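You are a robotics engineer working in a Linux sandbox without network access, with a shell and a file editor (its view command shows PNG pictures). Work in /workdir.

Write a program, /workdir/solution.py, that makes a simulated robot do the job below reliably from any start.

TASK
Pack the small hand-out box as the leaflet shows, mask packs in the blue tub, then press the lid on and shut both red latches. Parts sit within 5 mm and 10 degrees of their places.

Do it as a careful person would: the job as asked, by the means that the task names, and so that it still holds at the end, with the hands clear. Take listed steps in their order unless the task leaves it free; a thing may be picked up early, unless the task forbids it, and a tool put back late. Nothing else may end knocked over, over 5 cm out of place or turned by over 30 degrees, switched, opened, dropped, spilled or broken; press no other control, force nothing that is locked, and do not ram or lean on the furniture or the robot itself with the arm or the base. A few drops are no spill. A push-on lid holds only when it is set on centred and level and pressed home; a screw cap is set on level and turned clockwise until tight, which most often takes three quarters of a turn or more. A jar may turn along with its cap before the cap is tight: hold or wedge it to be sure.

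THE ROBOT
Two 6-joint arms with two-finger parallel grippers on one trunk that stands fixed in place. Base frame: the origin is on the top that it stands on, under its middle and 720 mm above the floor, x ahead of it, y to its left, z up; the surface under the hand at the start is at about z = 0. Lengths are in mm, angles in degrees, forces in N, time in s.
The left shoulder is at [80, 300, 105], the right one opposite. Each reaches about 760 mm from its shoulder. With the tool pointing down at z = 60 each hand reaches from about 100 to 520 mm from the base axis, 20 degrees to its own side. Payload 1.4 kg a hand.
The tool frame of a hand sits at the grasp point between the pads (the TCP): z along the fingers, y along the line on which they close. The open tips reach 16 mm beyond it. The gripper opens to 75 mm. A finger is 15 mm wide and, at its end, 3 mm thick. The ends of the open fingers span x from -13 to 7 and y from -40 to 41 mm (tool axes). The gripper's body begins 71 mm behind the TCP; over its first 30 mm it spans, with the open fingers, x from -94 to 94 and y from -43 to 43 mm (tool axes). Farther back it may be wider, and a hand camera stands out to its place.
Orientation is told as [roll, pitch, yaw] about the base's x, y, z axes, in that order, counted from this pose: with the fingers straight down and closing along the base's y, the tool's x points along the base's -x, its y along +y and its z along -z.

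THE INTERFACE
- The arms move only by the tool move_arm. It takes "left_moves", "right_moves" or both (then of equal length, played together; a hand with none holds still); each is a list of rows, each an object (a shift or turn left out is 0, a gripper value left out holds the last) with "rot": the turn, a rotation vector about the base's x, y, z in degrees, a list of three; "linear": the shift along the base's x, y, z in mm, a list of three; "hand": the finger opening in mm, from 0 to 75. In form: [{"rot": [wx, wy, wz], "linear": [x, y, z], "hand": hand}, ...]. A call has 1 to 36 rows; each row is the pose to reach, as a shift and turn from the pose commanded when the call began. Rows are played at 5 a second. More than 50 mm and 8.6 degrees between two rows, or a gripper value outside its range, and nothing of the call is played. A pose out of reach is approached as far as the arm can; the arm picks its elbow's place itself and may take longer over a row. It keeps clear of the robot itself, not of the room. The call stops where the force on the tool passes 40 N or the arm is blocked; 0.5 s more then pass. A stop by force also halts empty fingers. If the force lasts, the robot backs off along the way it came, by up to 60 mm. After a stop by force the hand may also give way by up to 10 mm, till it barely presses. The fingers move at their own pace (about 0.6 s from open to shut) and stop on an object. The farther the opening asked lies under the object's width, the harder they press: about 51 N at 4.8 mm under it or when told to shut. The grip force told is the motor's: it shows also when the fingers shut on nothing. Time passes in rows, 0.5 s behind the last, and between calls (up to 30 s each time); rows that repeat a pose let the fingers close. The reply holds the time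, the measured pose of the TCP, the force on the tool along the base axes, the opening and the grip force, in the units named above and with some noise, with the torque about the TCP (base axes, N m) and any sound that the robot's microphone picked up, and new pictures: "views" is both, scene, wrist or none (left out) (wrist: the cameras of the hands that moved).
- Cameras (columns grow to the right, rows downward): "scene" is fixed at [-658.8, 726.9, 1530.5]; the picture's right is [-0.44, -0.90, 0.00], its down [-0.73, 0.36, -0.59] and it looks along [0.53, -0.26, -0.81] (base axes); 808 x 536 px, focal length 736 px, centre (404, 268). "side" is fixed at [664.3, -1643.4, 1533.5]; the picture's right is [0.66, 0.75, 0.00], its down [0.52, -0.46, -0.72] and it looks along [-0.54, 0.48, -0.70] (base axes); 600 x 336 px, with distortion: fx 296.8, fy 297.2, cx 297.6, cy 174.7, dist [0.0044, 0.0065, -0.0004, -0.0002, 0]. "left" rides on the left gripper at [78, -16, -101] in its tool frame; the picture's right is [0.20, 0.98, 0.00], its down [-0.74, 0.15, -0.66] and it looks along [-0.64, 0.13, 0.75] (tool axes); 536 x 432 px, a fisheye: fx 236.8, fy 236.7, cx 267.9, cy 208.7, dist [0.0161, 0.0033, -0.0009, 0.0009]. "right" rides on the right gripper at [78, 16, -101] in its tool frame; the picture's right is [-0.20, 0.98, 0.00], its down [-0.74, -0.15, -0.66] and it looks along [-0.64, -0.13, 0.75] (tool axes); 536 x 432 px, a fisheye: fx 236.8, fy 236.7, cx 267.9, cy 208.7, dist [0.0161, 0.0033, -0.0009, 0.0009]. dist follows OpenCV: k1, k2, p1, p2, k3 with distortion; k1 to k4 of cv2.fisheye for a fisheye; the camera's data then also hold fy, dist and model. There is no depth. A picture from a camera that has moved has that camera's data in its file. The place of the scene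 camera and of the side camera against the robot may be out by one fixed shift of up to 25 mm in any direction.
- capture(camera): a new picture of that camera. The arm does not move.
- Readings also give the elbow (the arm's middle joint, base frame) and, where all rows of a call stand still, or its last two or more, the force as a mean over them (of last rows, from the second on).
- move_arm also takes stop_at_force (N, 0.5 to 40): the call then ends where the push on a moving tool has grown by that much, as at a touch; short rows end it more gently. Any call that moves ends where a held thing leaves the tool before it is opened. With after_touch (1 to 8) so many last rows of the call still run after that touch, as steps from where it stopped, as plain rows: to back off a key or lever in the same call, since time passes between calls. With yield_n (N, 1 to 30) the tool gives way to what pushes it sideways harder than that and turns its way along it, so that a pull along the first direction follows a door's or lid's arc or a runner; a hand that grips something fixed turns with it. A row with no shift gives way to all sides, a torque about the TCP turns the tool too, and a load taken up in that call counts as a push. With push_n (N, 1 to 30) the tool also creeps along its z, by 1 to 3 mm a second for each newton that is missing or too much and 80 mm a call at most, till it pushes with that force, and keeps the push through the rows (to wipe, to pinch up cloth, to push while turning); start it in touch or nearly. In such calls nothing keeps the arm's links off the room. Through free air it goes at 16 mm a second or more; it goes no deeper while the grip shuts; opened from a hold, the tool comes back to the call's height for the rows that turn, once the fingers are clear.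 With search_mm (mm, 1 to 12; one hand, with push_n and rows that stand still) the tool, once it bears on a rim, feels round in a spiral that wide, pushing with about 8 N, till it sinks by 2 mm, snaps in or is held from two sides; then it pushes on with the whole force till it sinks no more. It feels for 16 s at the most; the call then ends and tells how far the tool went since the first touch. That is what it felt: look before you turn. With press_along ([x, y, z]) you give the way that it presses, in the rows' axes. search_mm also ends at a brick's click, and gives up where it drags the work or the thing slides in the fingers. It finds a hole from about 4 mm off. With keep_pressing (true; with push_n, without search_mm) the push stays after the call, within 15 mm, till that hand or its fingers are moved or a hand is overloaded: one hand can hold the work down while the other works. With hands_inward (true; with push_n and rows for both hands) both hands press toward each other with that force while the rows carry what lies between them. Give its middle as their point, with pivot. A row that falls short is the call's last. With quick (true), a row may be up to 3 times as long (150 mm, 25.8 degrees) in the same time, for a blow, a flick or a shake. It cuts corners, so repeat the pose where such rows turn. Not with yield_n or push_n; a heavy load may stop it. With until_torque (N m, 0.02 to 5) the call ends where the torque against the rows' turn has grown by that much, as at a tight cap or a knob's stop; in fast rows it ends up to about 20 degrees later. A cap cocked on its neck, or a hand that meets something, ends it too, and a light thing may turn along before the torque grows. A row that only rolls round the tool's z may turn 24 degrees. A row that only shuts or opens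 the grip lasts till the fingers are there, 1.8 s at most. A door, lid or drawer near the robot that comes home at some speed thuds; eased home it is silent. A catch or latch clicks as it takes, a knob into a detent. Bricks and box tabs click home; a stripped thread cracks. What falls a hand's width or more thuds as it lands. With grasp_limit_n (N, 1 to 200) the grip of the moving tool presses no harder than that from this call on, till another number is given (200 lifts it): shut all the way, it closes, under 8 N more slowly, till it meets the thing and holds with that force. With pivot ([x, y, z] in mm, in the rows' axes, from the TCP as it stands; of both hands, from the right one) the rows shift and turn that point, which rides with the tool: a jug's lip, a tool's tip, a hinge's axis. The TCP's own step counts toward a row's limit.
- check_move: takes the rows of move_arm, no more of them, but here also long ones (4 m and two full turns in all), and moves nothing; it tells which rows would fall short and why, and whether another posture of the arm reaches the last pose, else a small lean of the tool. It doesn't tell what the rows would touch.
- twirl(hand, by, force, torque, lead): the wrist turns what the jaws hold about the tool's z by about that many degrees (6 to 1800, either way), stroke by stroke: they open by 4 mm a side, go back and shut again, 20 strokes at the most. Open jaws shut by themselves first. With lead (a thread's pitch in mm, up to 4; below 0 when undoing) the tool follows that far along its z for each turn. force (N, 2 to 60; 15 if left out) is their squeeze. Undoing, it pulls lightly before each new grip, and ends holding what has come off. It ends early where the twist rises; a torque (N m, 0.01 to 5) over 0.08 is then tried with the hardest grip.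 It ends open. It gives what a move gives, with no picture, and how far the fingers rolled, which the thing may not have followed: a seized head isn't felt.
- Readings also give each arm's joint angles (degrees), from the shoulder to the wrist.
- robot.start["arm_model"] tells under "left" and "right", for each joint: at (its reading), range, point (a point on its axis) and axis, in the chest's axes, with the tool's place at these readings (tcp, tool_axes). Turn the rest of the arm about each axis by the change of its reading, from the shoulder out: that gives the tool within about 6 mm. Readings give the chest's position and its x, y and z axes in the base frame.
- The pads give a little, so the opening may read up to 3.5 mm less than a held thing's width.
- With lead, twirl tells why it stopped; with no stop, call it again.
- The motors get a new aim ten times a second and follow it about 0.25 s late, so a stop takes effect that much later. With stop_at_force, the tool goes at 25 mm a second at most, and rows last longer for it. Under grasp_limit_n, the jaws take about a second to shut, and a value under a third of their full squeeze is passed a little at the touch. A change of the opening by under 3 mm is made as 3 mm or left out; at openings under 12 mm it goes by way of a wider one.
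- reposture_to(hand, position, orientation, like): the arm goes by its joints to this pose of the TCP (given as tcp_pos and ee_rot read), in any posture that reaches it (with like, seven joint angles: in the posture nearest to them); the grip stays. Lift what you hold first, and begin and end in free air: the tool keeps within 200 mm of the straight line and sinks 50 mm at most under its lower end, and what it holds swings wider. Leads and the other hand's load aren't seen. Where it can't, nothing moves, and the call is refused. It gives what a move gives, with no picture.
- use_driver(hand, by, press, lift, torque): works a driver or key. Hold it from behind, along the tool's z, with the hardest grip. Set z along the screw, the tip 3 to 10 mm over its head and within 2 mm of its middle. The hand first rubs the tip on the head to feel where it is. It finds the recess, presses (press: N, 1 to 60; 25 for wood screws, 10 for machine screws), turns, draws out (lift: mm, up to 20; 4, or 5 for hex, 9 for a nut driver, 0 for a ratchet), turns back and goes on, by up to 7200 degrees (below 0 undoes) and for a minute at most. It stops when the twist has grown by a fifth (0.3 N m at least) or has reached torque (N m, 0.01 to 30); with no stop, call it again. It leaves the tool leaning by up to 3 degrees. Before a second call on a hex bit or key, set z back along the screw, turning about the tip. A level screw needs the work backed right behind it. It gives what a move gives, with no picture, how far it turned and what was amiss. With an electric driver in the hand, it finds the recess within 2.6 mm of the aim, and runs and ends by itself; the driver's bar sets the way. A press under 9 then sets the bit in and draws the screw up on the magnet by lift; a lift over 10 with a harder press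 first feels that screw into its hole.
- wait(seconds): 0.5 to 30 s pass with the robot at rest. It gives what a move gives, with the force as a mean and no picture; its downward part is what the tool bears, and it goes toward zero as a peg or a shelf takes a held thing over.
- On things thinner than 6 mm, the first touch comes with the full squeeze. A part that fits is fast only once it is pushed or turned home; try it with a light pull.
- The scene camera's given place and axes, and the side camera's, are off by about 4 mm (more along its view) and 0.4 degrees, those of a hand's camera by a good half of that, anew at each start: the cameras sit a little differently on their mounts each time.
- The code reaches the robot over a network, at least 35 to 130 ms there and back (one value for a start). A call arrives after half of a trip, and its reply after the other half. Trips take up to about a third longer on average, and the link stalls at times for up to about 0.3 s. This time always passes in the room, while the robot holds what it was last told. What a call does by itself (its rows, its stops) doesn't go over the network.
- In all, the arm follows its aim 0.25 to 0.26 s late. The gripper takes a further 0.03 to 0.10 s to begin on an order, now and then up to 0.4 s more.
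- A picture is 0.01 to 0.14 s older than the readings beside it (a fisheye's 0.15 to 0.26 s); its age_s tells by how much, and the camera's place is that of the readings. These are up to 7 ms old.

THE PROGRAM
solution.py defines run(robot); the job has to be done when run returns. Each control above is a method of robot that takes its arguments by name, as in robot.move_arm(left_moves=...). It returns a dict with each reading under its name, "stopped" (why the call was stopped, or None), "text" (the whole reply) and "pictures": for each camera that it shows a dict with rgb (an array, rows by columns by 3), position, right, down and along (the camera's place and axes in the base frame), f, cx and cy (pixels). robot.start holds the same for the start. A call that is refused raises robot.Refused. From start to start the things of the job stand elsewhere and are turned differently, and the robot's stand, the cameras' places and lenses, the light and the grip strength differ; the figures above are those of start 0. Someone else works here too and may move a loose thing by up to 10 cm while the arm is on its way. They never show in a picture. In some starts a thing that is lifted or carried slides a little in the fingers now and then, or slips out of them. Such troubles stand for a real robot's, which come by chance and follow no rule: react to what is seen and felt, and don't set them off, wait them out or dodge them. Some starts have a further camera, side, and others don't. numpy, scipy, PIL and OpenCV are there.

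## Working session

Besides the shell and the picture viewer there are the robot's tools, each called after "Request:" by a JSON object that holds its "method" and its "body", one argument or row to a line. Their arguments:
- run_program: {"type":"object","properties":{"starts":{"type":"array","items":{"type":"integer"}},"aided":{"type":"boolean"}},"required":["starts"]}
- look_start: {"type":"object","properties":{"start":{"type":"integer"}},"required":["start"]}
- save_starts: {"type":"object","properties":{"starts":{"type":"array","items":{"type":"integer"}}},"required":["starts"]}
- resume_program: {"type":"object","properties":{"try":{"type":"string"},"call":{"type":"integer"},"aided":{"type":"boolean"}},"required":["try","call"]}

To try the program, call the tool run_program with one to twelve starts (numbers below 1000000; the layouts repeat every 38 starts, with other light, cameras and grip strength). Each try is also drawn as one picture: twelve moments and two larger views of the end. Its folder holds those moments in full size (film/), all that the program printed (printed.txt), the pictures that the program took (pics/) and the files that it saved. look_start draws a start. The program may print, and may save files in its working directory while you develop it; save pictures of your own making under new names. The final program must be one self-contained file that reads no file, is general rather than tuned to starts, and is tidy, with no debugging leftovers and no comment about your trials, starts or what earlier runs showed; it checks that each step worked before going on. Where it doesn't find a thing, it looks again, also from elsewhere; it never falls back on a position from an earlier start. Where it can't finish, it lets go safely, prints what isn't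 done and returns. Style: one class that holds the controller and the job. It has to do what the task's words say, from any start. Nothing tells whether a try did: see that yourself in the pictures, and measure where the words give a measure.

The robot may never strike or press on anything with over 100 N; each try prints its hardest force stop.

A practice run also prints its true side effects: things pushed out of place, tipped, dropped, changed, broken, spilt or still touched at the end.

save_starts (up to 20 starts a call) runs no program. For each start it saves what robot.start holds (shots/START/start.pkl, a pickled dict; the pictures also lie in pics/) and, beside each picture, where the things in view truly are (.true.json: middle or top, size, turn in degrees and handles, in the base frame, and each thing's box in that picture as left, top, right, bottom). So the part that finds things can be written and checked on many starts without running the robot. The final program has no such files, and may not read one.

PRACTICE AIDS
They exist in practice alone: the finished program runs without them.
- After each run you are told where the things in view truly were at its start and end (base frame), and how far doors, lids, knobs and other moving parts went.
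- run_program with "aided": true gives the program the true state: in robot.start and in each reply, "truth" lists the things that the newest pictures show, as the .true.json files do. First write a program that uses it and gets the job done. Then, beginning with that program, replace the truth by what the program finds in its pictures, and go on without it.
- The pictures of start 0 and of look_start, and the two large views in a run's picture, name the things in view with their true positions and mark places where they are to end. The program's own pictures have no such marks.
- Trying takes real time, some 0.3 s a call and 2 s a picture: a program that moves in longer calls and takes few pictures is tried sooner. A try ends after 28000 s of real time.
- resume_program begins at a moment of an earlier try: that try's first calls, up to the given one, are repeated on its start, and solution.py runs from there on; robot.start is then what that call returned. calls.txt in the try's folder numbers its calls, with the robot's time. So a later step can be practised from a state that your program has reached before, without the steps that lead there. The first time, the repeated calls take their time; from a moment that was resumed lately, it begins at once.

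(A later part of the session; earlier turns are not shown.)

```bash
cd /workdir/dev; cat see.py
```

```text
from shapes import *

# ---------------------------------------------------------------- pictures

ROWS = 304


def hull(V, eye):
    """Those of the points V that make their outline as seen from eye, in order."""
    d = unit(V.mean(0) - eye)
    u = unit(np.cross(d, (0.31, 0.52, 0.8)))
    Q = (V - eye) @ np.column_stack([u, np.cross(d, u), d])
    order = cv2.convexHull((1000 * Q[:, :2] / np.maximum(Q[:, 2:], 1)).astype(np.float32), returnPoints=False).ravel()
    return np.r_[order, order[0]]


def spread(V, order, step):
    """Evenly spaced places along a polyline: the two ends of each one's segment and its share of it."""
    a, b = order[:-1], order[1:]
    length = norm(V[b] - V[a])
    run = np.r_[0, np.cumsum(length)]
    n = max(1, int(run[-1] / step))
    s = (np.arange(n) + 0.5) * run[-1] / n
    k = np.searchsorted(run, s) - 1
    return a[k], b[k], ((s - run[k]) / length[k])[:, None]


def sample(image, uv):
    uv = uv.astype(np.float32)
    if uv.ndim == 2:
        return sample(image, uv[:, None])[:, 0]
    return cv2.remap(image, uv[..., 0], uv[..., 1], cv2.INTER_LINEAR, borderMode=cv2.BORDER_CONSTANT)


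def behind(eye, P, T, blocks, spare):
    """For each point and each of the blocks at T: whether the block hides it, with so much to spare."""
    start = apply(inv(T), eye)
    ray = apply(inv(T), P) - start + 1e-6
    ends = (np.array(blocks)[None] - start) / ray[:, None, None]
    enter, leave = ends.min(2).max(2), ends.max(2).min(2)
    return (enter < leave) & (enter > 0) & (enter < (1 - spare / norm(ray))[:, None])


def ramp(x, low, high):
    return np.clip((x - low) / (high - low), 0, 1)


class Shot:
    """A hand camera's picture: its lens, its colour maps and the arm's readings."""

    def __init__(self, hand, reply):
        pic = reply['pictures'][hand]
        self.hand, self.width = hand, reply[hand + '_width']
        self.q = ik(hand, read_pose(reply, hand))
        self.limbs = limbs(hand, read_pose(reply, hand))[:1] + limbs(other(hand), read_pose(reply, other(hand)))
        self.focal, self.centre = np.array([pic['f'], pic['fy']]), np.array([pic['cx'], pic['cy']])
        self.dist = np.r_[np.array(pic['dist'])[::-1], 1]
        self.rgb = pic['rgb'][:ROWS]
        self.slack = np.zeros(6)
        self.T = self.tool = self.clear = self.maps = self.patches = None

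    def pixels(self, Q):
        r = np.hypot(Q[..., 0], Q[..., 1]) + 1e-9
        angle = np.arctan2(r, Q[..., 2])
        bent = angle * np.polyval(self.dist, np.minimum(angle * angle, 2.5))
        return Q[..., :2] * (bent / r)[..., None] * self.focal + self.centre

    def project(self, P):
        return self.pixels((P - self.T[:3, 3]) @ self.T[:3, :3])

    def sees(self, uv):
        return sample(self.clear, uv) > 0.9

    def paint(self, image, V, value):
        """Fills the outline of a convex body in an image."""
        a, b, f = spread(V, hull(V, self.T[:3, 3]), 2.0)
        cv2.fillPoly(image, [self.project(V[a] + (V[b] - V[a]) * f).astype(np.int32)], value)

    def mask_hand(self):
        """Marks the pixels that lie in the lens's circle and not on the hand."""
        hidden = np.zeros(self.rgb.shape[:2], np.uint8)
        for V in [finger(self.width, s, k) for s in (1, -1) for k in range(3)] + [corners(slab(-90, 10, -48, 48, -75, -60))]:
            self.paint(hidden, apply(self.tool, V), 1)
        clear = np.zeros_like(hidden)
        cv2.circle(clear, tuple(self.centre.astype(int)), 260, 1, -1)
        clear[:2] = clear[-2:] = 0
        self.clear = (clear * (1 - cv2.dilate(hidden, np.ones((9, 9), np.uint8)))).astype(np.float32)

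    def table_colours(self):
        x, y = np.meshgrid(np.arange(100, 520, 12.0), np.arange(-450, 600, 12.0))
        uv = self.project(np.c_[x.ravel(), y.ravel(), np.zeros(x.size)])
        uv = uv[self.sees(uv)]
        return sample(cv2.blur(self.rgb, (3, 3)), uv).astype(float) if len(uv) else np.zeros((0, 3))

    def develop(self, tint):
        """Contrast maps to find edges in, and maps of how much each pixel looks like each kind of thing."""
        image = cv2.GaussianBlur(self.rgb.astype(np.float32), (0, 0), 0.7) / tint.astype(np.float32)
        level = np.percentile(image.mean(2)[self.clear > 0], 75)
        R, G, B = cv2.split(image / np.float32(level))
        Y = (R + G + B) / 3
        near, wide = cv2.GaussianBlur(Y, (0, 0), 3) + 0.1, cv2.GaussianBlur(Y, (0, 0), 10) + 0.1
        self.maps = [Y / wide, (G - R - 2 * np.maximum(B - G, 0)) / near, (B - R) / near, (R - B) / near, (R - G) / near,
                     -Y / wide, 3 * Y / wide]
        self.tones = np.dstack([R, G, B]) / near[..., None]
        u, v = (R - G) / (Y + 0.05), (G - B) / (Y + 0.05)
        blue = ramp(-u, 0.08, 0.22) * ramp(-v, 0.03, 0.13)
        self.hues = {GREEN: ramp(-u, 0.15, 0.35) * ramp(v, 0, 0.12), BLUE: blue, DARK: blue,
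                     ORANGE: ramp(u, 0.25, 0.45) * ramp(v, 0.17, 0.32), RED: ramp(R - G - Y / 10, 0.02, 0.1) * ramp(0.4 * u - v, 0.02, 0.08)}
        lights = {GREEN: ramp(Y, 0.15, 0.3), BLUE: ramp(Y, 0.4, 0.6), DARK: ramp(-Y, -0.65, -0.45), ORANGE: ramp(Y, 0.25, 0.45), RED: 1}
        self.patches = {colour: self.hues[colour] * light for colour, light in lights.items()}

    def contrast(self, colour, uv, n, half, offsets):
        """How much each offset along n looks like the end of a patch of that colour or, with a half width, like a bright strip."""
        def at(o):
            return uv[:, None] + n[:, None] * o[..., None]

        def fall(image, o):
            return sample(image, at(o - 0.8)) - sample(image, at(o + 0.8))

        offsets, image = np.broadcast_to(offsets, (len(uv), len(offsets))), self.maps[colour]
        if half.max() > 0:
            half = np.maximum(half, 1.2)[:, None]
            return np.sqrt(np.maximum(fall(image, offsets + half), 0) * np.maximum(-fall(image, offsets - half), 0))
        found = np.maximum(fall(image, offsets), 0)
        if colour in self.hues and colour != DARK:
            found += 0.35 * norm(fall(self.tones, offsets)) * sample(self.hues[colour], at(offsets - 2.2))
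        return found


# ---------------------------------------------------------------- what is where

# An arm's errors: joint zeros, shift and tilt of its foot, the camera's mount, sag, joint gains.
ARM_SPREAD = np.array([1, 1, 1.2, 4, 3, 2.5] + [15, 10, 10, 0.7, 0.8] + [2.6, 2.6, 2.6, 0.25, 0.25, 0.25] + [0.1, 0.1, 0.35] + [0.006] * 6)
ARM_MEAN = np.array([0, 0.4, -0.6, 0, 0, 0] + [0, 0, -2, 0, -0.7] + [0, 0, 0, -0.1, -0.2, 0] + [-0.03, 0.03, 0.3]
                    + [-0.004, -0.001, 0.006, -0.002, 0.005, -0.001])
# What changes in them from one posture to the next.
ARM_DRIFT = np.array([0.06, 0.06, 0.08, 0.15, 0.15, 0.15] + [0.4, 0.4, 0.3] + [0] * 17)
MOUNT = slice(11, 17)
NA = len(ARM_SPREAD)
SLACK = np.array([0.5, 0.5, 0.5, 0.15, 0.15, 0.15])
STANDING = np.array([12, 12, 0.3, 0.15, 0.15, 8])
EDGE_NOISE = 1.3


def joint_terms(q):
    """How each of the zeros, sags and gains bears on each joint."""
    lean, fore, pitch = np.radians([q[1], q[1] + q[2] - 90, q[1] + q[2] + q[3] - 180])
    wrist = -1.7 * np.sin(pitch)
    elbow = 4.9 * np.cos(fore - 0.24) + wrist
    sag = np.zeros((6, 3))
    sag[1, 0], sag[2, 1], sag[3, 2] = 8.5 * np.sin(lean) + elbow - 8.5, elbow - 5, wrist
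    return np.hstack([np.eye(6), np.zeros((6, 11)), sag, np.diag(q - (0, 25, 73, 80, 90, 0))])


def pivoted(T, about):
    """The nudges of T for shifts and for turns about a point, as columns."""
    A = np.eye(6)
    A[:3, 3:] = np.radians(np.cross(np.eye(3), T[:3, 3] - about)).T
    return A


class Thing:
    """Something of the job. T is its pose in the base frame, or in the tool frame of its holder."""

    def __init__(self, kind, T):
        self.kind, self.T = kind, T
        self.holder = self.grip = None
        self.packed = self.knocked = False
        self.marks, self.solids, self.clear_solids = MARKS[kind], SOLIDS[kind], CLEAR_SOLIDS.get(kind, [])
        self.bounds, self.tries = BOUNDS[kind], dict.fromkeys(SIDE, 0)

    def middle(self):
        return apply(self.T, MIDDLE[self.kind])

    def top(self):
        return apply(self.T, corners(self.bounds))[:, 2].max()

    def fallen(self):
        return self.T[2, 2] < 0.75

    def swings(self):
        """Whether it may turn between the pads. Small things only slide down, unless they have met something."""
        return self.knocked or self.kind in ('tub', 'lid')

    def play(self):
        """How much it is likely to move between the pads from one look to the next."""
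        return np.array((1.2, 0.2, 1.4, 0.3, 1.4, 0.3) if self.swings() else (0.25, 0.1, 1.4, 0.15, 0.5, 0.15))


class Scene:
    """One joint estimate of the arms' errors and the things' poses, fitted to edges in the pictures."""

    def __init__(self, start):
        self.errors = {hand: ARM_MEAN for hand in SIDE}
        self.mount, self.tint, self.greys = {}, {}, {hand: [] for hand in SIDE}
        for hand in SIDE:
            pic = start['pictures'][hand]
            axes = Rotation.from_matrix(np.column_stack([pic['right'], pic['down'], pic['along']])).as_matrix()
            self.mount[hand] = inv(read_pose(start, hand)) @ pose(pic['position'], axes)
        self.things, self.wall = [], 630
        self.cov = np.diag(np.tile(ARM_SPREAD, 2) ** 2)
        for hand in SIDE:
            A = np.zeros((3, 2 * NA))
            A[:, self.columns(hand)] = self.sensitivity(hand, ik(hand, polar(hand, 0, 340, 130)), np.eye(4))[:3]
            A[:, self.columns(hand)[MOUNT]] = 0
            self.cov = np.linalg.inv(np.linalg.inv(self.cov) + A.T @ A / 5.0 ** 2)

    def columns(self, what):
        if isinstance(what, str):
            return NA * list(SIDE).index(what) + np.arange(NA)
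        return 2 * NA + 6 * self.things.index(what) + np.arange(6)

    def add(self, kind, T, spread_=STANDING):
        thing = Thing(kind, T)
        self.things.append(thing)
        self.cov = np.pad(self.cov, (0, 6))
        self.doubt(thing, spread_)
        return thing

    def remove(self, thing):
        columns = self.columns(thing)
        self.cov = np.delete(np.delete(self.cov, columns, 0), columns, 1)
        self.things.remove(thing)

    def doubt(self, what, by, anew=False):
        columns = self.columns(what)
        if anew:
            self.cov[columns] = self.cov[:, columns] = 0
        self.cov[columns, columns] += np.square(by)

    def loosen(self, things, by, about):
        """Allows that the things have moved as one, by a shift and a turn about a point."""
        A = np.zeros((len(self.cov), 6))
        for thing in things:
            A[self.columns(thing)] = pivoted(thing.T, about)
        self.cov = self.cov + (A * np.square(by)) @ A.T

    def tie(self, thing, frame, place):
        """A thing stands at a place on a frame: it is as level as that, and from now on it moves with the frame."""
        thing.T = nudge(place, np.clip(gap(thing.T, place), -3, 3) * (1, 1, 0, 0, 0, 1))
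        A = np.eye(len(self.cov))
        A[self.columns(thing)] = pivoted(thing.T, frame.T[:3, 3]) @ A[self.columns(frame)]
        self.cov = A @ self.cov @ A.T
        self.doubt(thing, (1, 1, 0.3, 0.4, 0.3, 0.7))

    def foot(self, hand):
        e, at = self.errors[hand], pose(shoulder(hand))
        return nudge(at, np.r_[e[6:11], 0]) @ inv(at)

    def true_pose(self, hand, q):
        """Where the tool really is when its joints read q."""
        return self.foot(hand) @ fk(hand, q + joint_terms(q) @ self.errors[hand])

    def joints_for(self, hand, T):
        """What the joints read when the tool really is at T."""
        true = ik(hand, inv(self.foot(hand)) @ T)
        return true - joint_terms(true - self.errors[hand][:6]) @ self.errors[hand]

    def sensitivity(self, hand, q, mount):
        """The nudge of a frame on the tool for each of the arm's errors."""
        terms = joint_terms(q)
        points, axes, tool = chain(hand, q + terms @ self.errors[hand])
        at, R = apply(tool, mount[:3, 3]), tool[:3, :3]
        A = np.vstack([np.radians(np.cross(axes, at - points)).T, axes.T]) @ terms
        A[:3, 6:9], A[3:5, 9:11] = np.eye(3), np.eye(2)
        A[:3, 9:11] = np.radians(np.cross(np.eye(3)[:2], at - points[0])).T
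        A[:3, 11:14] = A[3:, 14:17] = R
        return A

    def aim(self, shot):
        shot.tool = nudge(self.true_pose(shot.hand, shot.q), shot.slack)
        shot.T = shot.tool @ nudge(self.mount[shot.hand], self.errors[shot.hand][MOUNT])

    def shot(self, hand, reply):
        shot = Shot(hand, reply)
        self.aim(shot)
        shot.mask_hand()
        colours = shot.table_colours()
        colours = colours[(colours.min(1) > 50) & (colours.max(1) < 250)]
        self.greys[hand].append(colours[::4] / colours[::4].mean(1, keepdims=True))
        greys = np.vstack(self.greys[hand][:12])
        shot.develop(np.median(greys, 0) if len(greys) > 30 else np.ones(3))
        return shot

    def place(self, thing, shot):
        return shot.tool @ thing.T if thing.holder else thing.T

    def hidden(self, shot, P, owner):
        """Which of the points lie behind an arm or a thing. Each is on the thing that owner tells.
        The clear box hides what stands behind it, but not what is in it."""
        eye = shot.T[:3, 3]
        out = np.any([behind(eye, P, T, blocks, 1).any(1) for T, blocks in shot.limbs], 0)
        for k, thing in enumerate(self.things):
            if thing.holder in (None, shot.hand):
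                T = self.place(thing, shot)
                covered = behind(eye, P, T, thing.solids + thing.clear_solids, np.where(owner == k, 12, 1))
                within = np.all(np.abs(apply(inv(T), P))[:, :2] < thing.bounds[1, :2], 1) & (thing.kind == 'box')
                covered[(owner == k) | within, len(thing.solids):] = False
                out |= covered.any(1)
        return out

    def edges(self, shot, things):
        """Points along the things' marks that the shot can show, with the direction across each mark."""
        eye, parts = shot.T[:3, 3], []
        for thing in things:
            T = self.place(thing, shot)
            local = apply(inv(T), eye)
            if thing.holder not in (None, shot.hand) or norm(local) > (800 if thing.kind == 'box' else 650):
                continue
            for k, (colour, half, V, facing) in enumerate(thing.marks):
                if half < 0 and shot.width > 1:
                    continue
                order = np.arange(len(V)) if half else hull(V, local)
                a, b, f = spread(V, order, 3.0 if colour == ORANGE or half < 0 else 6.0)
                P = V[a] + (V[b] - V[a]) * f
                across = unit(np.cross(V[b] - V[a], P - local))
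                if np.sum(across * (P - V.mean(0))) < 0:
                    across = -across
                part = np.c_[P, apply(T, P), across @ T[:3, :3].T,
                             np.tile((self.things.index(thing), colour, half, k), (len(P), 1)), a, b, f]
                parts.append(part[np.sum(unit(P * facing) * unit(local - P), 1) > 0.36] if facing else part)
        E = np.vstack(parts) if parts else np.zeros((0, 16))
        if len(E):
            E = E[shot.sees(shot.project(E[:, 3:6])) | (E[:, 11] < 0)]
        if len(E):
            E = E[~self.hidden(shot, E[:, 3:6], E[:, 9])]
        uv = shot.project(E[:, 3:6])
        step = shot.project(E[:, 3:6] + E[:, 6:9]) - uv
        return dict(local=E[:, :3], P=E[:, 3:6], across=E[:, 6:9], owner=E[:, 9].astype(int), colour=E[:, 10].astype(int),
                    uv=uv, n=unit(step), scale=norm(step), half=E[:, 11] * norm(step), mark=E[:, 12].astype(int), abf=E[:, 13:])

    def responses(self, shot, e, offsets):
        out = np.zeros((len(e['uv']), len(offsets)), np.float32)
        for colour, strip in set(zip(e['colour'], e['half'] > 0)):
            k = (e['colour'] == colour) & ((e['half'] > 0) == strip)
            out[k] = shot.contrast(colour, e['uv'][k], e['n'][k], e['half'][k], offsets)
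        return out

    def measure(self, shot, things, reach):
        """Each edge point with how far off the picture shows it (pixels) and how clearly."""
        e = self.edges(shot, things)
        offsets = np.arange(-reach, reach + 0.1, 0.5)
        found = self.responses(shot, e, offsets)
        rows, last = np.arange(len(found)), len(offsets) - 2
        k = np.clip(np.argmax(found * np.exp(-(offsets / reach) ** 2), 1), 1, last)
        for _ in range(2):
            k = np.clip(k + np.sign(found[rows, k + 1] - found[rows, k]).clip(0).astype(int) - (found[rows, k - 1] > found[rows, k]), 1, last)
        a, b, c = found[rows, k - 1], found[rows, k], found[rows, k + 1]
        e['off'] = offsets[k] + 0.5 * np.clip(0.5 * (a - c) / np.minimum(a - 2 * b + c, -1e-6), -1, 1)
        e['clarity'] = ramp(b, 0.025, np.where(e['colour'] == GREY, 0.08, 0.16)) * (b >= np.maximum(a, c))
        e['good'] = e['clarity'] * ramp(np.abs(e['off']) / np.maximum(e['scale'], 1.2), 1.6, 0.8)
        return e

    def slopes(self, e, about):
        """Pixels that each edge point moves across its mark for a nudge about a point."""
        g = e['across'] * e['scale'][:, None]
        return np.hstack([g, np.radians(np.cross(e['P'] - about, g))])

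    def jacobian(self, shot, e):
        """Pixels that each edge point moves for each unknown; the last six columns are for the shot's own slack."""
        J = np.zeros((len(e['uv']), len(self.cov) + 6))
        arm = self.columns(shot.hand)
        J[:, arm] = -self.slopes(e, shot.T[:3, 3]) @ self.sensitivity(shot.hand, shot.q, self.mount[shot.hand])
        J[:, -6:] = -self.slopes(e, shot.tool[:3, 3])
        for owner in np.unique(e['owner']):
            thing, k = self.things[owner], np.flatnonzero(e['owner'] == owner)
            slopes = self.slopes(e, self.place(thing, shot)[:3, 3])[k]
            if thing.holder:
                slopes = (slopes.reshape(-1, 3) @ shot.tool[:3, :3]).reshape(-1, 6)
                J[np.ix_(k, np.setdiff1d(np.arange(J.shape[1]), arm[MOUNT]))] = 0
            J[np.ix_(k, self.columns(thing))] = slopes
        return J

    def shift(self, step):
        for hand in SIDE:
            self.errors[hand] = self.errors[hand] + step[self.columns(hand)]
        for thing in self.things:
            thing.T = nudge(thing.T, step[self.columns(thing)])

    def state(self):
        return dict(self.errors), list(self.things), [thing.T for thing in self.things], self.cov.copy()

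    def restore(self, state):
        self.errors, self.things, self.cov = dict(state[0]), list(state[1]), state[3].copy()
        for thing, T in zip(self.things, state[2]):
            thing.T = T

    def seek(self, shot, things):
        """Searches all that is still in doubt for the best match with one picture, and goes there."""
        self.aim(shot)
        e = self.edges(shot, things)
        if len(e['uv']) < 12:
            return
        offsets = np.arange(-40, 40.1, 0.5)
        found = np.minimum(self.responses(shot, e, offsets), np.where(e['colour'] == GREY, 0.15, 0.4)[:, None])
        found = cv2.GaussianBlur(found, (0, 1), 2.5)
        found[:, [0, -1]] = 0
        L = np.linalg.cholesky(self.cov)
        U, S, V = (part[..., :8] if i < 2 else part[:8] for i, part in enumerate(np.linalg.svd(self.jacobian(shot, e)[:, :-6] @ L, False)))
        rng, rows = np.random.default_rng(0), np.arange(len(found))
        tries = np.vstack([np.zeros(8), rng.normal(size=(5000, 8))])
        for width in 0.55 ** np.arange(1, 8):
            at = np.clip(np.round(2 * (tries @ (U * S).T - offsets[0])).astype(int), 0, len(offsets) - 1)
            best = tries[np.argsort(0.05 * np.sum(tries ** 2, 1) - found[rows, at].sum(1))[:40]]
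            tries = np.vstack([best, best[rng.integers(0, 40, 1500)] + rng.normal(size=(1500, 8)) * width])
        self.shift(L @ V.T @ best[0])
        self.aim(shot)

    def fit(self, shots, things, reaches=(5, 4, 3, 3), keep=True):
        """Draws the estimate toward the pictures. With keep, what they tell is also counted as known from now on."""
        prior = np.linalg.inv(self.cov)
        n = len(prior)
        moved = np.concatenate([np.zeros(n)] + [shot.slack for shot in shots])
        for reach in reaches:
            H = np.zeros((len(moved), len(moved)))
            H[:n, :n], H[n:, n:] = prior, np.diag(np.tile(SLACK, len(shots)) ** -2)
            pull = -H @ moved
            for i, shot in enumerate(shots):
                self.aim(shot)
                e = shot.e = self.measure(shot, things, reach)
                J, k = self.jacobian(shot, e), np.r_[:n, n + 6 * i + np.arange(6)]
                weight = e['w'] = e['clarity'] / (1 + (e['off'] / (0.45 * reach)) ** 2) ** 2 / EDGE_NOISE ** 2
                H[np.ix_(k, k)] += J.T @ (J * weight[:, None])
                pull[k] += J.T @ (weight * e['off'])
            step = np.linalg.solve(H, pull)
            moved += step
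            self.shift(step)
            for i, shot in enumerate(shots):
                shot.slack = moved[n + 6 * i:n + 6 * i + 6].copy()
                self.aim(shot)
        if keep:
            self.cov = np.linalg.inv(H)[:n, :n]

    def support(self, shots, thing):
        """The share of a thing's edge points that the pictures bear out, and how many of them they could show."""
        found = [self.measure(shot, [thing], 3) for shot in shots]
        good = np.concatenate([e['good'] for e in found])
        return good.sum() / max(len(good), 1), len(good)

    def snap(self, shots, thing, axes, reaches=(8, 5, 3, 3)):
        """Draws one thing alone toward the pictures. The columns of axes are the nudges that it may take, each as large
        as is likely. Returns how much the pictures speak for the pose that it comes to."""
        moved = np.zeros(axes.shape[1])
        for reach in reaches:
            H, pull, evidence = np.eye(len(moved)), -moved, 0
            for shot in shots:
                e = self.measure(shot, [thing], reach)
                J = self.slopes(e, self.place(thing, shot)[:3, 3])
                J = (J.reshape(-1, 3) @ (shot.tool[:3, :3] if thing.holder else np.eye(3))).reshape(-1, 6) @ axes
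                weight = e['clarity'] / (1 + (e['off'] / (0.45 * reach)) ** 2) ** 2 / EDGE_NOISE ** 2
                H, pull = H + J.T @ (J * weight[:, None]), pull + J.T @ (weight * e['off'])
                evidence += np.sum((e['good'] - 0.45) * np.minimum(e['scale'], 1.5))
            step = np.linalg.solve(H, pull)
            moved, thing.T = moved + step, nudge(thing.T, axes @ step)
        return evidence - 0.5 * moved @ moved
```

```bash
cd /workdir/dev; cat find.py; cat replay.py
```

```text
from see import *

# ---------------------------------------------------------------- finding things

CELL = 3.0
GRID = np.stack(np.meshgrid(np.arange(0, 790, CELL), np.arange(-790, 950, CELL), indexing='ij'), -1)
# What each kind shows from above: colour, height, half length, half width.
TOPS = {'mask': (GREEN, 56, 49, 8.5), 'wipes': (BLUE, 54, 46, 10), 'bottle': (ORANGE, 59, 9, 9),
        'tub': (DARK, 35, 55, 94), 'lid': (RED, 31, 59, 8.5)}
COUNTS = {'tub': 1, 'lid': 1, 'mask': 5, 'wipes': 5, 'bottle': 5}


def plan_view(shots, images, z, grow=0, grid=GRID):
    """A map of the level z, as images from the shots agree on it."""
    P = np.dstack([grid, np.full(grid.shape[:2], z)])
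    total, weights = 0, 0.03
    for shot, image in zip(shots, images):
        uv, away = shot.project(P), norm(P - shot.T[:3, 3])
        weight = sample(shot.clear, uv) * (300 / np.maximum(away, 250)) ** 2 * (shot.T[2, 3] - z) / away
        patch = sample(image * shot.clear, uv)
        if grow:
            patch = cv2.dilate(cv2.blur(patch, (5, 5)), cv2.getStructuringElement(cv2.MORPH_ELLIPSE, (grow, grow)))
        total, weights = total + weight * patch, weights + weight
    return (total / weights).astype(np.float32)


def peaks(scores, yaws, apart, count, least):
    """The best places in a stack of score maps, one map for each yaw."""
    best, which, out = np.max(scores, 0), np.argmax(scores, 0), []
    while len(out) < count and best.max() > least:
        at = np.unravel_index(np.argmax(best), best.shape)
        out.append((best[at], flat(*GRID[at], yaws[which[at]])))
        best[norm(GRID - GRID[at]) < apart] = 0
    return out


def patch_places(shots, colour, z, length, width, count):
    """Places where a rectangle of one colour stands out at the level z."""
    view, yaws = plan_view(shots, [shot.patches[colour] for shot in shots], z), np.arange(0, 180, 180 if length == width else 5)
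    n = int((np.hypot(length, width) + 12) / CELL)
    around = np.stack(np.meshgrid(*[np.arange(-n, n + 1) * CELL] * 2, indexing='ij'), -1)
    scores = []
    for yaw in yaws:
        outside = np.max(np.abs(around @ rz(yaw)[:2, :2]) - (length, width), -1)
        inner, rim = ramp(-outside, 0, 3), ramp(outside, 1, 4) * (outside < 12)
        scores.append(cv2.filter2D(view, -1, inner / inner.sum() - 0.7 * rim / rim.sum(), borderType=cv2.BORDER_CONSTANT))
    return peaks(scores, yaws, max(min(length, width) + 12, 0.6 * length), count, 0.15)


def box_places(shots):
    """Places with a red latch at either end."""
    view = cv2.GaussianBlur(plan_view(shots, [shot.patches[RED] for shot in shots], 62, 9), (0, 0), 4)
    yaws = np.arange(0, 180, 2)
    ends = [[sample(view, (GRID - GRID[0, 0] + s * 175 * rz(yaw)[:2, 0])[..., ::-1] / CELL) for s in (1, -1)] for yaw in yaws]
    return peaks([np.sqrt(a * b) for a, b in ends], yaws, 50, 3, 0.1)


def coloured(kind):
    """The coloured parts of a kind as convex bodies, each with its colour and the way it faces."""
    return [(colour, np.vstack([V + s * (0.2 + half * UP) for s in (1, -1)]), facing)
            for colour, half, V, facing in MARKS[kind] if colour not in (GREY, LIGHT)]


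def skin(kind):
    """Points on the coloured parts of a kind, with the area that each stands for along its normal, and with its colour."""
    rng, parts = np.random.default_rng(0), np.zeros((0, 7))
    for colour, V, facing in coloured(kind):
        body = ConvexHull(V)
        triangles, normals = V[body.simplices], body.equations[:, :3]
        areas = norm(np.cross(triangles[:, 1] - triangles[:, 0], triangles[:, 2] - triangles[:, 0])) / 2
        areas *= np.sum(normals * (triangles[:, 0] - MIDDLE[kind]) * (facing or 1), 1) > 1
        n = int(np.sqrt(areas.sum()) * 1.2)
        k = np.searchsorted(np.cumsum(areas), (np.arange(n) + 0.5) * areas.sum() / n)
        P = np.sum(rng.dirichlet(np.ones(3), n)[..., None] * triangles[k], 1)
        covered = np.max(parts[:, :3] @ normals.T + body.equations[:, 3], 1) < 1
        parts = np.vstack([parts[~covered], np.c_[P, normals[k] * areas.sum() / n, np.full(n, colour)]])
    return parts


def likeness(shots, news, points, Ts):
    """For each pose of a skin, how much of what is new in the shots it accounts for."""
    P, N, total = carried(Ts, points), carried(Ts, points[:, 3:6]) - Ts[:, None, :3, 3], 0
    for shot, new in zip(shots, news):
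        rays, uv = shot.T[:3, 3] - P, shot.project(P)
        uv[..., 1] = uv[..., 1].clip(0, ROWS - 1) + ROWS * points[:, 6]
        seen = np.maximum(np.sum(N * rays, 2), 0) * (300 / norm(rays)) ** 2 / norm(rays)
        total = total + np.sum(sample(np.vstack(new), uv) * seen, 1)
    return total


def laid(kind, T):
    """The pose nearest to T in which a thing rests flat on the table."""
    middle = MIDDLE[kind]
    if kind == 'bottle' and abs(T[2, 2]) < 0.7:
        T = T @ flat(0, 0, np.degrees(np.arctan2(T[2, 1], T[2, 0])))
    level = T[2, :3] * (np.abs(T[2, :3]) == np.abs(T[2, :3]).max())
    R = Rotation.align_vectors([UP], [T[:3, :3] @ level])[0].as_matrix() @ T[:3, :3]
    return pose(apply(T, middle) * (1, 1, 0) + UP * (np.abs(R[2]) @ (BOUNDS[kind][1] - middle)), R) @ pose(-middle)


class Finder(Scene):
    """A scene that can also find its things."""

    def richest(self, shots, things):
        for shot in shots:
            self.aim(shot)
        counts = [np.sum(self.edges(shot, things)['scale']) for shot in shots]
        return [shots[i] for i in np.argsort(counts)[::-1] if counts[i] > 0]

    def all(self, kind):
        return [thing for thing in self.things if thing.kind == kind]

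    def kit(self):
        """The box and all that is packed in it."""
        return self.all('box') + [thing for thing in self.things if thing.packed]

    def shaken(self, by=1.0):
        """Allows that the box has been nudged, with all that is in it."""
        self.loosen(self.kit(), np.multiply(by, (1, 1, 0, 0, 0, 0.3)), self.kit()[0].T[:3, 3])

    def find_wall(self, shots):
        """Finds where the tan wall rises at the table's left end."""
        grid = np.moveaxis(np.mgrid[100:700:20, 600:1101:5], 0, -1)
        tan = plan_view(shots, [ramp(shot.maps[ORANGE], 0.1, 0.3) for shot in shots], 0, grid=grid)
        self.wall = grid[0, np.argmax(np.r_[np.percentile(tan, 70, 0)[:-1], 1] > 0.5), 1]

    def find_box(self, shots):
        """Finds the box, and with it the greater part of the arms' errors. Tells whether it did."""
        before, tried, box = self.state(), [(0.4, None)], self.all('box')[0]
        for _, T in box_places(shots):
            for turn in (0, 180):
                move = T @ flat(0, 0, turn) @ inv(box.T)
                for thing in self.kit():
                    thing.T = move @ thing.T
                self.shaken(15)
                loose, good = self.cov.copy(), self.richest(shots, [box])[:8]
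                for shot in good:
                    shot.slack = np.zeros(6)
                    self.seek(shot, [box])
                    if shot is good[0]:
                        self.seek(shot, [box])
                    self.fit([shot], [box], (5, 4, 3), keep=self.support([shot], box)[0] > 0.4)
                self.cov = loose
                self.fit(good, [box], (4, 3), keep=False)
                tried.append((self.support(good, box)[0], self.state()) if good else tried[0])
                self.restore(before)
            if max(score for score, _ in tried) > 0.6:
                break
        state = max(tried, key=lambda found: found[0])[1]
        self.restore(state or before)
        for shot in shots:
            shot.slack = np.zeros(6)
            self.aim(shot)
        return state is not None

    def clashes(self, thing):
        """Whether a thing would share table room with another."""
        low, high = thing.bounds
        points = apply(thing.T, low + (high - low) * (0.12 + 0.19 * np.indices((5, 5, 5)).reshape(3, -1).T))
        for other in self.things:
            if other is not thing and not other.holder:
                at = apply(inv(other.T), points)
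                if np.all((at > other.bounds[0]) & (at < other.bounds[1]), 1).any():
                    return True
        return False

    def find(self, shots, kind, level=0.0):
        """Adds the things of a kind that are still missing, as far as the shots show them standing at a level."""
        missing, found = COUNTS[kind] - len(self.all(kind)), []
        colour, z, length, width = TOPS[kind]
        for score, T in patch_places(shots, colour, z + level, length, width, 3 * COUNTS[kind] + 2) if missing else []:
            before = self.state()
            thing = self.add(kind, raised(T, level), STANDING / (2, 2, 1, 1, 1, 2))
            good = [] if self.clashes(thing) else self.richest(shots, [thing])[:5]
            if good:
                slack = [shot.slack for shot in good]
                self.fit(good, [thing], (6, 4, 3), keep=False)
                found.append((score + self.support(good, thing)[0], thing.T))
                for shot, old in zip(good, slack):
                    shot.slack = old
            self.restore(before)
        for score, T in sorted(found, key=lambda f: -f[0]):
            if missing and score > 1.2:
                thing = self.add(kind, T)
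                if self.clashes(thing):
                    self.remove(thing)
                else:
                    missing -= 1
        for shot in shots:
            self.aim(shot)

    def news(self, shot):
        """For each colour, how much each pixel speaks for a thing that isn't known yet."""
        self.aim(shot)
        sketch, eye = np.zeros(shot.clear.shape, np.uint8), shot.T[:3, 3]
        for thing in sorted(self.things, key=lambda t: (t.kind not in ('box', 'tub'), -norm(t.T[:3, 3] - eye))):
            for colour, V, facing in coloured(thing.kind):
                if not thing.holder and (not facing or np.max((V * facing) @ apply(inv(thing.T), eye)) > 0):
                    shot.paint(sketch, apply(thing.T, V), BLUE if colour == DARK else colour)
        new = np.zeros((LIGHT,) + sketch.shape, np.float32)
        warm = cv2.morphologyEx(shot.maps[ORANGE].clip(0), cv2.MORPH_TOPHAT, np.ones((41, 41), np.uint8))
        for colour, hue in {**shot.hues, ORANGE: ramp(warm, 0.02, 0.3) * (1 - shot.hues[RED])}.items():
            known = cv2.dilate(np.uint8(sketch == (BLUE if colour == DARK else colour)), np.ones((7, 7), np.uint8))
            new[colour] = np.minimum(hue - 0.25, 1 - known) * shot.clear
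        return new

    def underneath(self, P):
        """How high the known things stand under each of the points."""
        tops = np.zeros(len(P))
        for thing in self.things:
            if not thing.holder:
                at = apply(inv(thing.T), P * (1, 1, 0) + thing.middle() * UP)
                over = np.all((at > thing.bounds[0] - 15) & (at < thing.bounds[1] + 15), 1)
                tops = np.maximum(tops, over * thing.top())
        return tops

    def tumble(self, shots, news, kind, seed):
        """The pose that looks most like the shots, of all in which a thing rests with a coloured part near the point seed."""
        rng, points, middle = np.random.default_rng(0), skin(kind), MIDDLE[kind]
        turn = Rotation.concatenate([Rotation.random(1500, rng), Rotation.from_euler('xz', np.c_[
            rng.choice((0, 90), 900), rng.uniform(0, 360, 900)], degrees=True)])
        at = seed + rng.normal(size=(2400, 3)) * (4, 4, 8) + turn.apply(middle - points[rng.integers(len(points), size=2400), :3])
        for width in 0.7 ** np.arange(9):
            Ts = np.tile(np.eye(4), (len(at), 1, 1))
            Ts[:, :3, :3] = turn.as_matrix()
            lowest = at[:, 2] + carried(Ts, corners(BOUNDS[kind]) - middle)[..., 2].min(1)
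            at[:, 2] += np.clip(lowest, -3, self.underneath(at) + 2) - lowest
            Ts[:, :3, 3] = at - turn.apply(middle)
            scores = likeness(shots, news, points, Ts)
            best = np.argsort(-scores)[:30]
            k, steps = np.tile(best, 20), rng.normal(size=(600, 6)) * width * (np.arange(600) >= 30)[:, None]
            turn, at = Rotation.from_rotvec(steps[:, 3:] * 20, degrees=True) * turn[k], at[k] + steps[:, :3] * 9
        return scores[best[0]], Ts[best[0]]

    def spot(self, shots, kind):
        """The pose of a thing of a kind that isn't known yet, however it lies, or None if the shots show no such thing."""
        news, colours, seeds, found = [self.news(shot) for shot in shots], list({part[0] for part in coloured(kind)}), [], [(0, None)]
        for z in range(14, 100, 14):
            view = cv2.GaussianBlur(plan_view(shots, [new[colours].max(0).clip(0) for new in news], z), (0, 0), 2)
            seeds += [(score, T[:3, 3] + UP * z) for score, T in peaks([view], [0], 60, 9, 0.1)]
        seeds = [s for s in seeds if sum(shot.sees(shot.project(s[1][None]))[0] for shot in shots) > 1]
        self.found = []  #D
        while seeds and len(found) < 5:
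            strength, seed = max(seeds, key=lambda s: s[0])
            score, T = self.tumble(shots, news, kind, seed)
            seeds = [s for s in seeds if norm((s[1] - seed)[:2]) > 45]
            thing = self.add(kind, T)
            good = self.richest(shots, [thing])
            self.snap(good, thing, pivoted(T, thing.middle()) * (3, 3, 3, 5, 5, 5))
            share = self.support(good, thing)[0] if len(good) > 1 else 0
            found.append((score * share * (share > 0.5), thing.T))
            self.found.append((strength, seed, share, score, thing.T))  #D
            self.remove(thing)
        return max(found, key=lambda f: f[0])[1]

    def topsy_turvy(self, shots, pack):
        """Whether a wipes pack is the other way up, with the bold line on its label below the middle.
        If the label can't be read, the pack is taken to be right side up."""
        lead = 0
        for shot in shots:
            eye = unit(apply(inv(pack.T), shot.T[:3, 3]) - MIDDLE['wipes'])
            P = apply(pack.T, [(x, 10.5 * np.sign(eye[1]), 28.6 + z) for z in (-13, -6.5, 6.5, 13) for x in range(-21, 22, 2)])
            uv = shot.project(P)
            if abs(eye[1]) > 0.4 and shot.sees(uv).all() and not self.hidden(shot, P, np.full(len(P), self.things.index(pack))).any():
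                lead += np.log(sample(shot.rgb, uv)[:, 0].reshape(4, -1).mean(1) + 1) @ (0.5, -1, 1, -0.5)
        return lead > 0.06 * pack.T[2, 2]

    def enter(self, shots, kind, T):
        """Adds a thing that the shots show near T."""
        thing = self.add(kind, T, np.full(6, 0.1))
        self.loosen([thing], (3, 3, 3, 4, 4, 4), thing.middle())
        self.fit(shots, self.things)
        if kind == 'wipes' and self.topsy_turvy(shots, thing):
            thing.T = thing.T @ pose((0, 0, 57), rx(180))
            self.doubt(thing, np.full(6, 1.0), anew=True)
        rest = laid(kind, thing.T)
        ends = [(x, 0, z) for x in thing.bounds[:, 0] * (kind != 'bottle') for z in thing.bounds[:, 2]]
        if np.abs(apply(thing.T, ends) - apply(rest, ends))[:, 2].max() < 5.5:
            thing.T = rest
            self.doubt(thing, STANDING / 3, anew=True)
        return thing

    def find_closed(self, shots):
        """Finds the closed box by its lid. Tells whether it did."""
        before, lid = self.state(), self.all('lid')[0]
        self.remove(lid)
        self.find(shots, 'lid', SEAT)
        found = [thing.T @ flat(0, 0, a) for thing in self.all('lid') for a in (0, 180)]
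        self.restore(before)
        if found:
            lid.T = min(found, key=lambda T: norm(gap(T, lid.T)))
            self.doubt(lid, STANDING / 2, anew=True)
        return bool(found)

    def match(self, shot, things):
        """Fits the estimate to one picture. Returns for each thing that should show the share of it that does, and how large it is."""
        shot.slack = np.zeros(6)
        self.seek(shot, things)
        self.fit([shot], things)
        e = self.measure(shot, things, 3)
        return {self.things[k]: (e['good'][e['owner'] == k].mean(), np.sum(e['scale'][e['owner'] == k])) for k in np.unique(e['owner'])}

    def follow(self, shot, unsure):
        """Updates the estimate, but for the unsure things, from a new picture.
        Returns the things that should show and don't, each with how large it should be."""
        self.doubt(shot.hand, ARM_DRIFT)
        box, before, things = self.kit()[0], self.state(), [thing for thing in self.things if thing is not unsure]
        shares = self.match(shot, things)
        share, size = shares.get(box, (1, 0))
        if share < 0.55 and size > 60:
            self.restore(before)
            self.shaken(14)
            shaken = self.state()
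            if self.match(shot, things).get(box, (0, 0))[0] > share + 0.15:
                before = shaken
            self.restore(before)
            shares = self.match(shot, things)
        lost = {thing: size for thing, (share, size) in shares.items() if share < 0.3 and size > 14 and not thing.holder}
        shot.shares = shares  #D
        if lost:
            self.restore(before)
            self.match(shot, [thing for thing in things if thing not in lost])
        return lost

    def slid(self, shot, thing):
        """Checks whether a held thing has slid or swung between the pads, and follows it if so."""
        start, at, tried = thing.T, apply(thing.T, thing.grip.at), []
        swings = range(-48, 49, 8) if thing.swings() else [0]
        for swing, sink in [(0, 0)] + [(a, z) for a in swings for z in (0, 6, 12) if a or z]:
            thing.T = pose(at + UP * sink, ry(swing)) @ pose(-at) @ start
            evidence = self.snap([shot], thing, pivoted(thing.T, at) * 3 * thing.play())
            tried.append((evidence - 3 * bool(swing) - sink / 4, thing.T))
        thing.T = max(tried, key=lambda found: found[0])[1]
        moved = gap(thing.T, start)
        shot.tried = [(round(float(e)), round(gap(T, start)[4])) for e, T in tried]  #D
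        if abs(moved[4]) < 5 and norm(moved[:3]) < 4:
            thing.T = start
            return False
        self.doubt(thing, np.full(6, 0.05), anew=True)
        self.loosen([thing], 2 * thing.play(), at)
        return True

    def settle(self, shot, thing, guesses):
        """Takes the pose near one of the guesses that fits the picture best; the first is the likeliest. Tells whether any fits."""
        tried = []
        self.aim(shot)
        for guess in guesses:
            thing.T = guess
            evidence = self.snap([shot], thing, pivoted(guess, guess[:3, 3]) * (2.5, 2.5, 0.7, 2, 1.5, 2))
            tried.append((evidence - 4 * bool(tried), thing.T))
        thing.T = max(tried, key=lambda found: found[0])[1]
        share, count = self.support([shot], thing)
        shot.tried = [round(float(e)) for e, T in tried], round(float(share), 2), count  #D
        return share > 0.3 or count < 8

    def sight_latch(self, shot, hinge):
        """Where a latch's hinge is, how far the latch is swung up, and the share of it that the picture bears out."""
        def covered(blocks, T):
            mask = np.zeros(shot.clear.shape, np.uint8)
            for block in blocks:
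                V = np.vstack([corners(block), corners(block) * (1, 0, 1)])
                cv2.fillConvexPoly(mask, cv2.convexHull((16 * shot.project(apply(T, V))).astype(np.int32)), 1, shift=4)
            return mask > 0

        def match(guess):
            latch = covered(LATCH, hinge @ pose(guess[:3], ry(-guess[3])))
            lid = covered([slab(110, 154, -50, 50, -4, 8)], hinge @ pose(guess[:3]) @ inv(HINGE))[latch]
            red, clear = shot.hues[RED][latch], shot.clear[latch]
            return np.sum((2 * red - 1 + lid * (1 - red)) * clear) - 50 * np.sum(np.log1p((guess[:3] / (2.5, 2.5, 0.8)) ** 2)), clear.sum()

        guesses = [np.array([x, 0, 0, angle], float) for x in range(-36, 37, 4) for angle in range(-12, 91, 11)]
        found = []
        for best in sorted(guesses, key=lambda guess: -match(guess)[0])[:5]:
            for size in (2, 2, 1, 1, 1, 0.5, 0.5):
                steps = [(x, 0, 0, a) for x in (-1, 0, 1) for a in (-3, 0, 3)] + [(0, 1, 0, 0), (0, -1, 0, 0), (0, 0, 0.5, 0), (0, 0, -0.5, 0)]
                best = max(np.clip(best + size * np.array(steps), (-99, -9, -3, -14), (99, 9, 3, 92)), key=lambda guess: match(guess)[0])
            found.append((*match(best), best))
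        score, area, best = max(found, key=lambda f: f[0])
        return hinge @ pose(best[:3]), best[3], (1 + score / max(area, 1)) / 2

    def grasp(self, thing, hand, tool, grip):
        """The pads have closed on a thing: they have centred it and turned it to lie flat on them."""
        T = inv(tool) @ thing.T
        at, across = apply(T, grip.at), T[:3, :3] @ grip.across
        turn = Rotation.align_vectors([(0, np.sign(across[1]), 0)], [across])[0].as_matrix()
        thing.T, thing.holder, thing.grip = pose(at * (1, 0, 1), turn) @ pose(-at) @ T, hand, grip
        self.doubt(thing, np.full(6, 0.05), anew=True)
        self.loosen([thing], (0.6, 0.4, 1.5, 0.5, 1, 0.5), apply(thing.T, grip.at))

    def release(self, thing, tool, doubt):
        thing.T, thing.holder, thing.knocked = tool @ thing.T, None, False
        self.doubt(thing, doubt, anew=True)
from devrun import *
import glob, sys
def sheet(ims, name='a', cols=2, labels=None):
    ims=[np.ascontiguousarray(i) for i in ims]
    if labels is not None:
        for i,l in zip(ims,labels): cv2.putText(i,str(l),(4,18),0,0.55,(255,255,0),2)
    while len(ims)%cols: ims.append(np.zeros_like(ims[0]))
    cv2.imwrite('/workdir/v/'+name+'.png',np.vstack([np.hstack(ims[i:i+cols]) for i in range(0,len(ims),cols)])[:,:,::-1])
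def folder(run): return glob.glob(f'/workdir/runs/{run}')[0]
def log(run):
    out={}; files=sorted(f for f in glob.glob(folder(run)+'/pics/*.png') if os.path.basename(f)[:3]!='000' and ('left' in f or 'right' in f))
    files.sort(key=lambda f:int(os.path.basename(f).split('_')[0]))
    with open(folder(run)+'/log.pkl','rb') as f:
        while True:
            try: n,name,kw,r=pickle.load(f)
            except EOFError: break
            out[n]=(name,kw,r)
    need=[p for n in out for c,p in sorted(out[n][2]['pictures'].items()) if c in SIDE]
    for p,f in zip(need[::-1],files[::-1]): p['file']=f
    return out
def filled(r):
    return dict(r,pictures={c:dict(p,rgb=cv2.imread(p['file'])[:,:,::-1]) for c,p in r['pictures'].items() if 'file' in p})
LOUD=[]
class Done(Exception): pass
class Fake:
    Refused=KeyError; steps=99
    def __init__(s,run,at,until,looked=None):
        s.L,s.calls,s.until,s.cb=log(run),at,until,looked
    def __getattr__(s,name):
        def call(**kw):
            s.calls+=1
            if s.calls>s.until or s.calls not in s.L: raise Done
            return filled(s.L[s.calls][2])
        return call
    def checkpoint(s,job): pass
    def found(s,job,shots): pass
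    def write(s,*w):
        if LOUD: print(*w)
    def looked(s,job,shot):
        if s.cb: s.cb(job,shot)
def job_at(run,call,looked=None,until=None):
    at=max(int(os.path.basename(f)[:-4]) for f in glob.glob(folder(run)+'/ck/*.pkl') if int(os.path.basename(f)[:-4])<=call)
    job=Packer.__new__(Packer); job.__dict__.update(load(folder(run)+'/ck/%03d.pkl'%at),robot=Fake(run,at,until or call,looked))
    return job
def rerun(run,call,until,looked=None):
    job=job_at(run,call,looked,until)
    try: job.run()
    except Done: pass
    return job

_L={}
def snap(run,n):
    """scene as it was when picture n came in, and the shots"""
    if run not in _L: _L[run]=log(run)
    st=load(folder(run)+'/snap/%03d.pkl'%n); r=filled(_L[run][n][2])
    return st['scene'],[st['scene'].shot(h,r) for h in r['pictures'] if h in SIDE]
```

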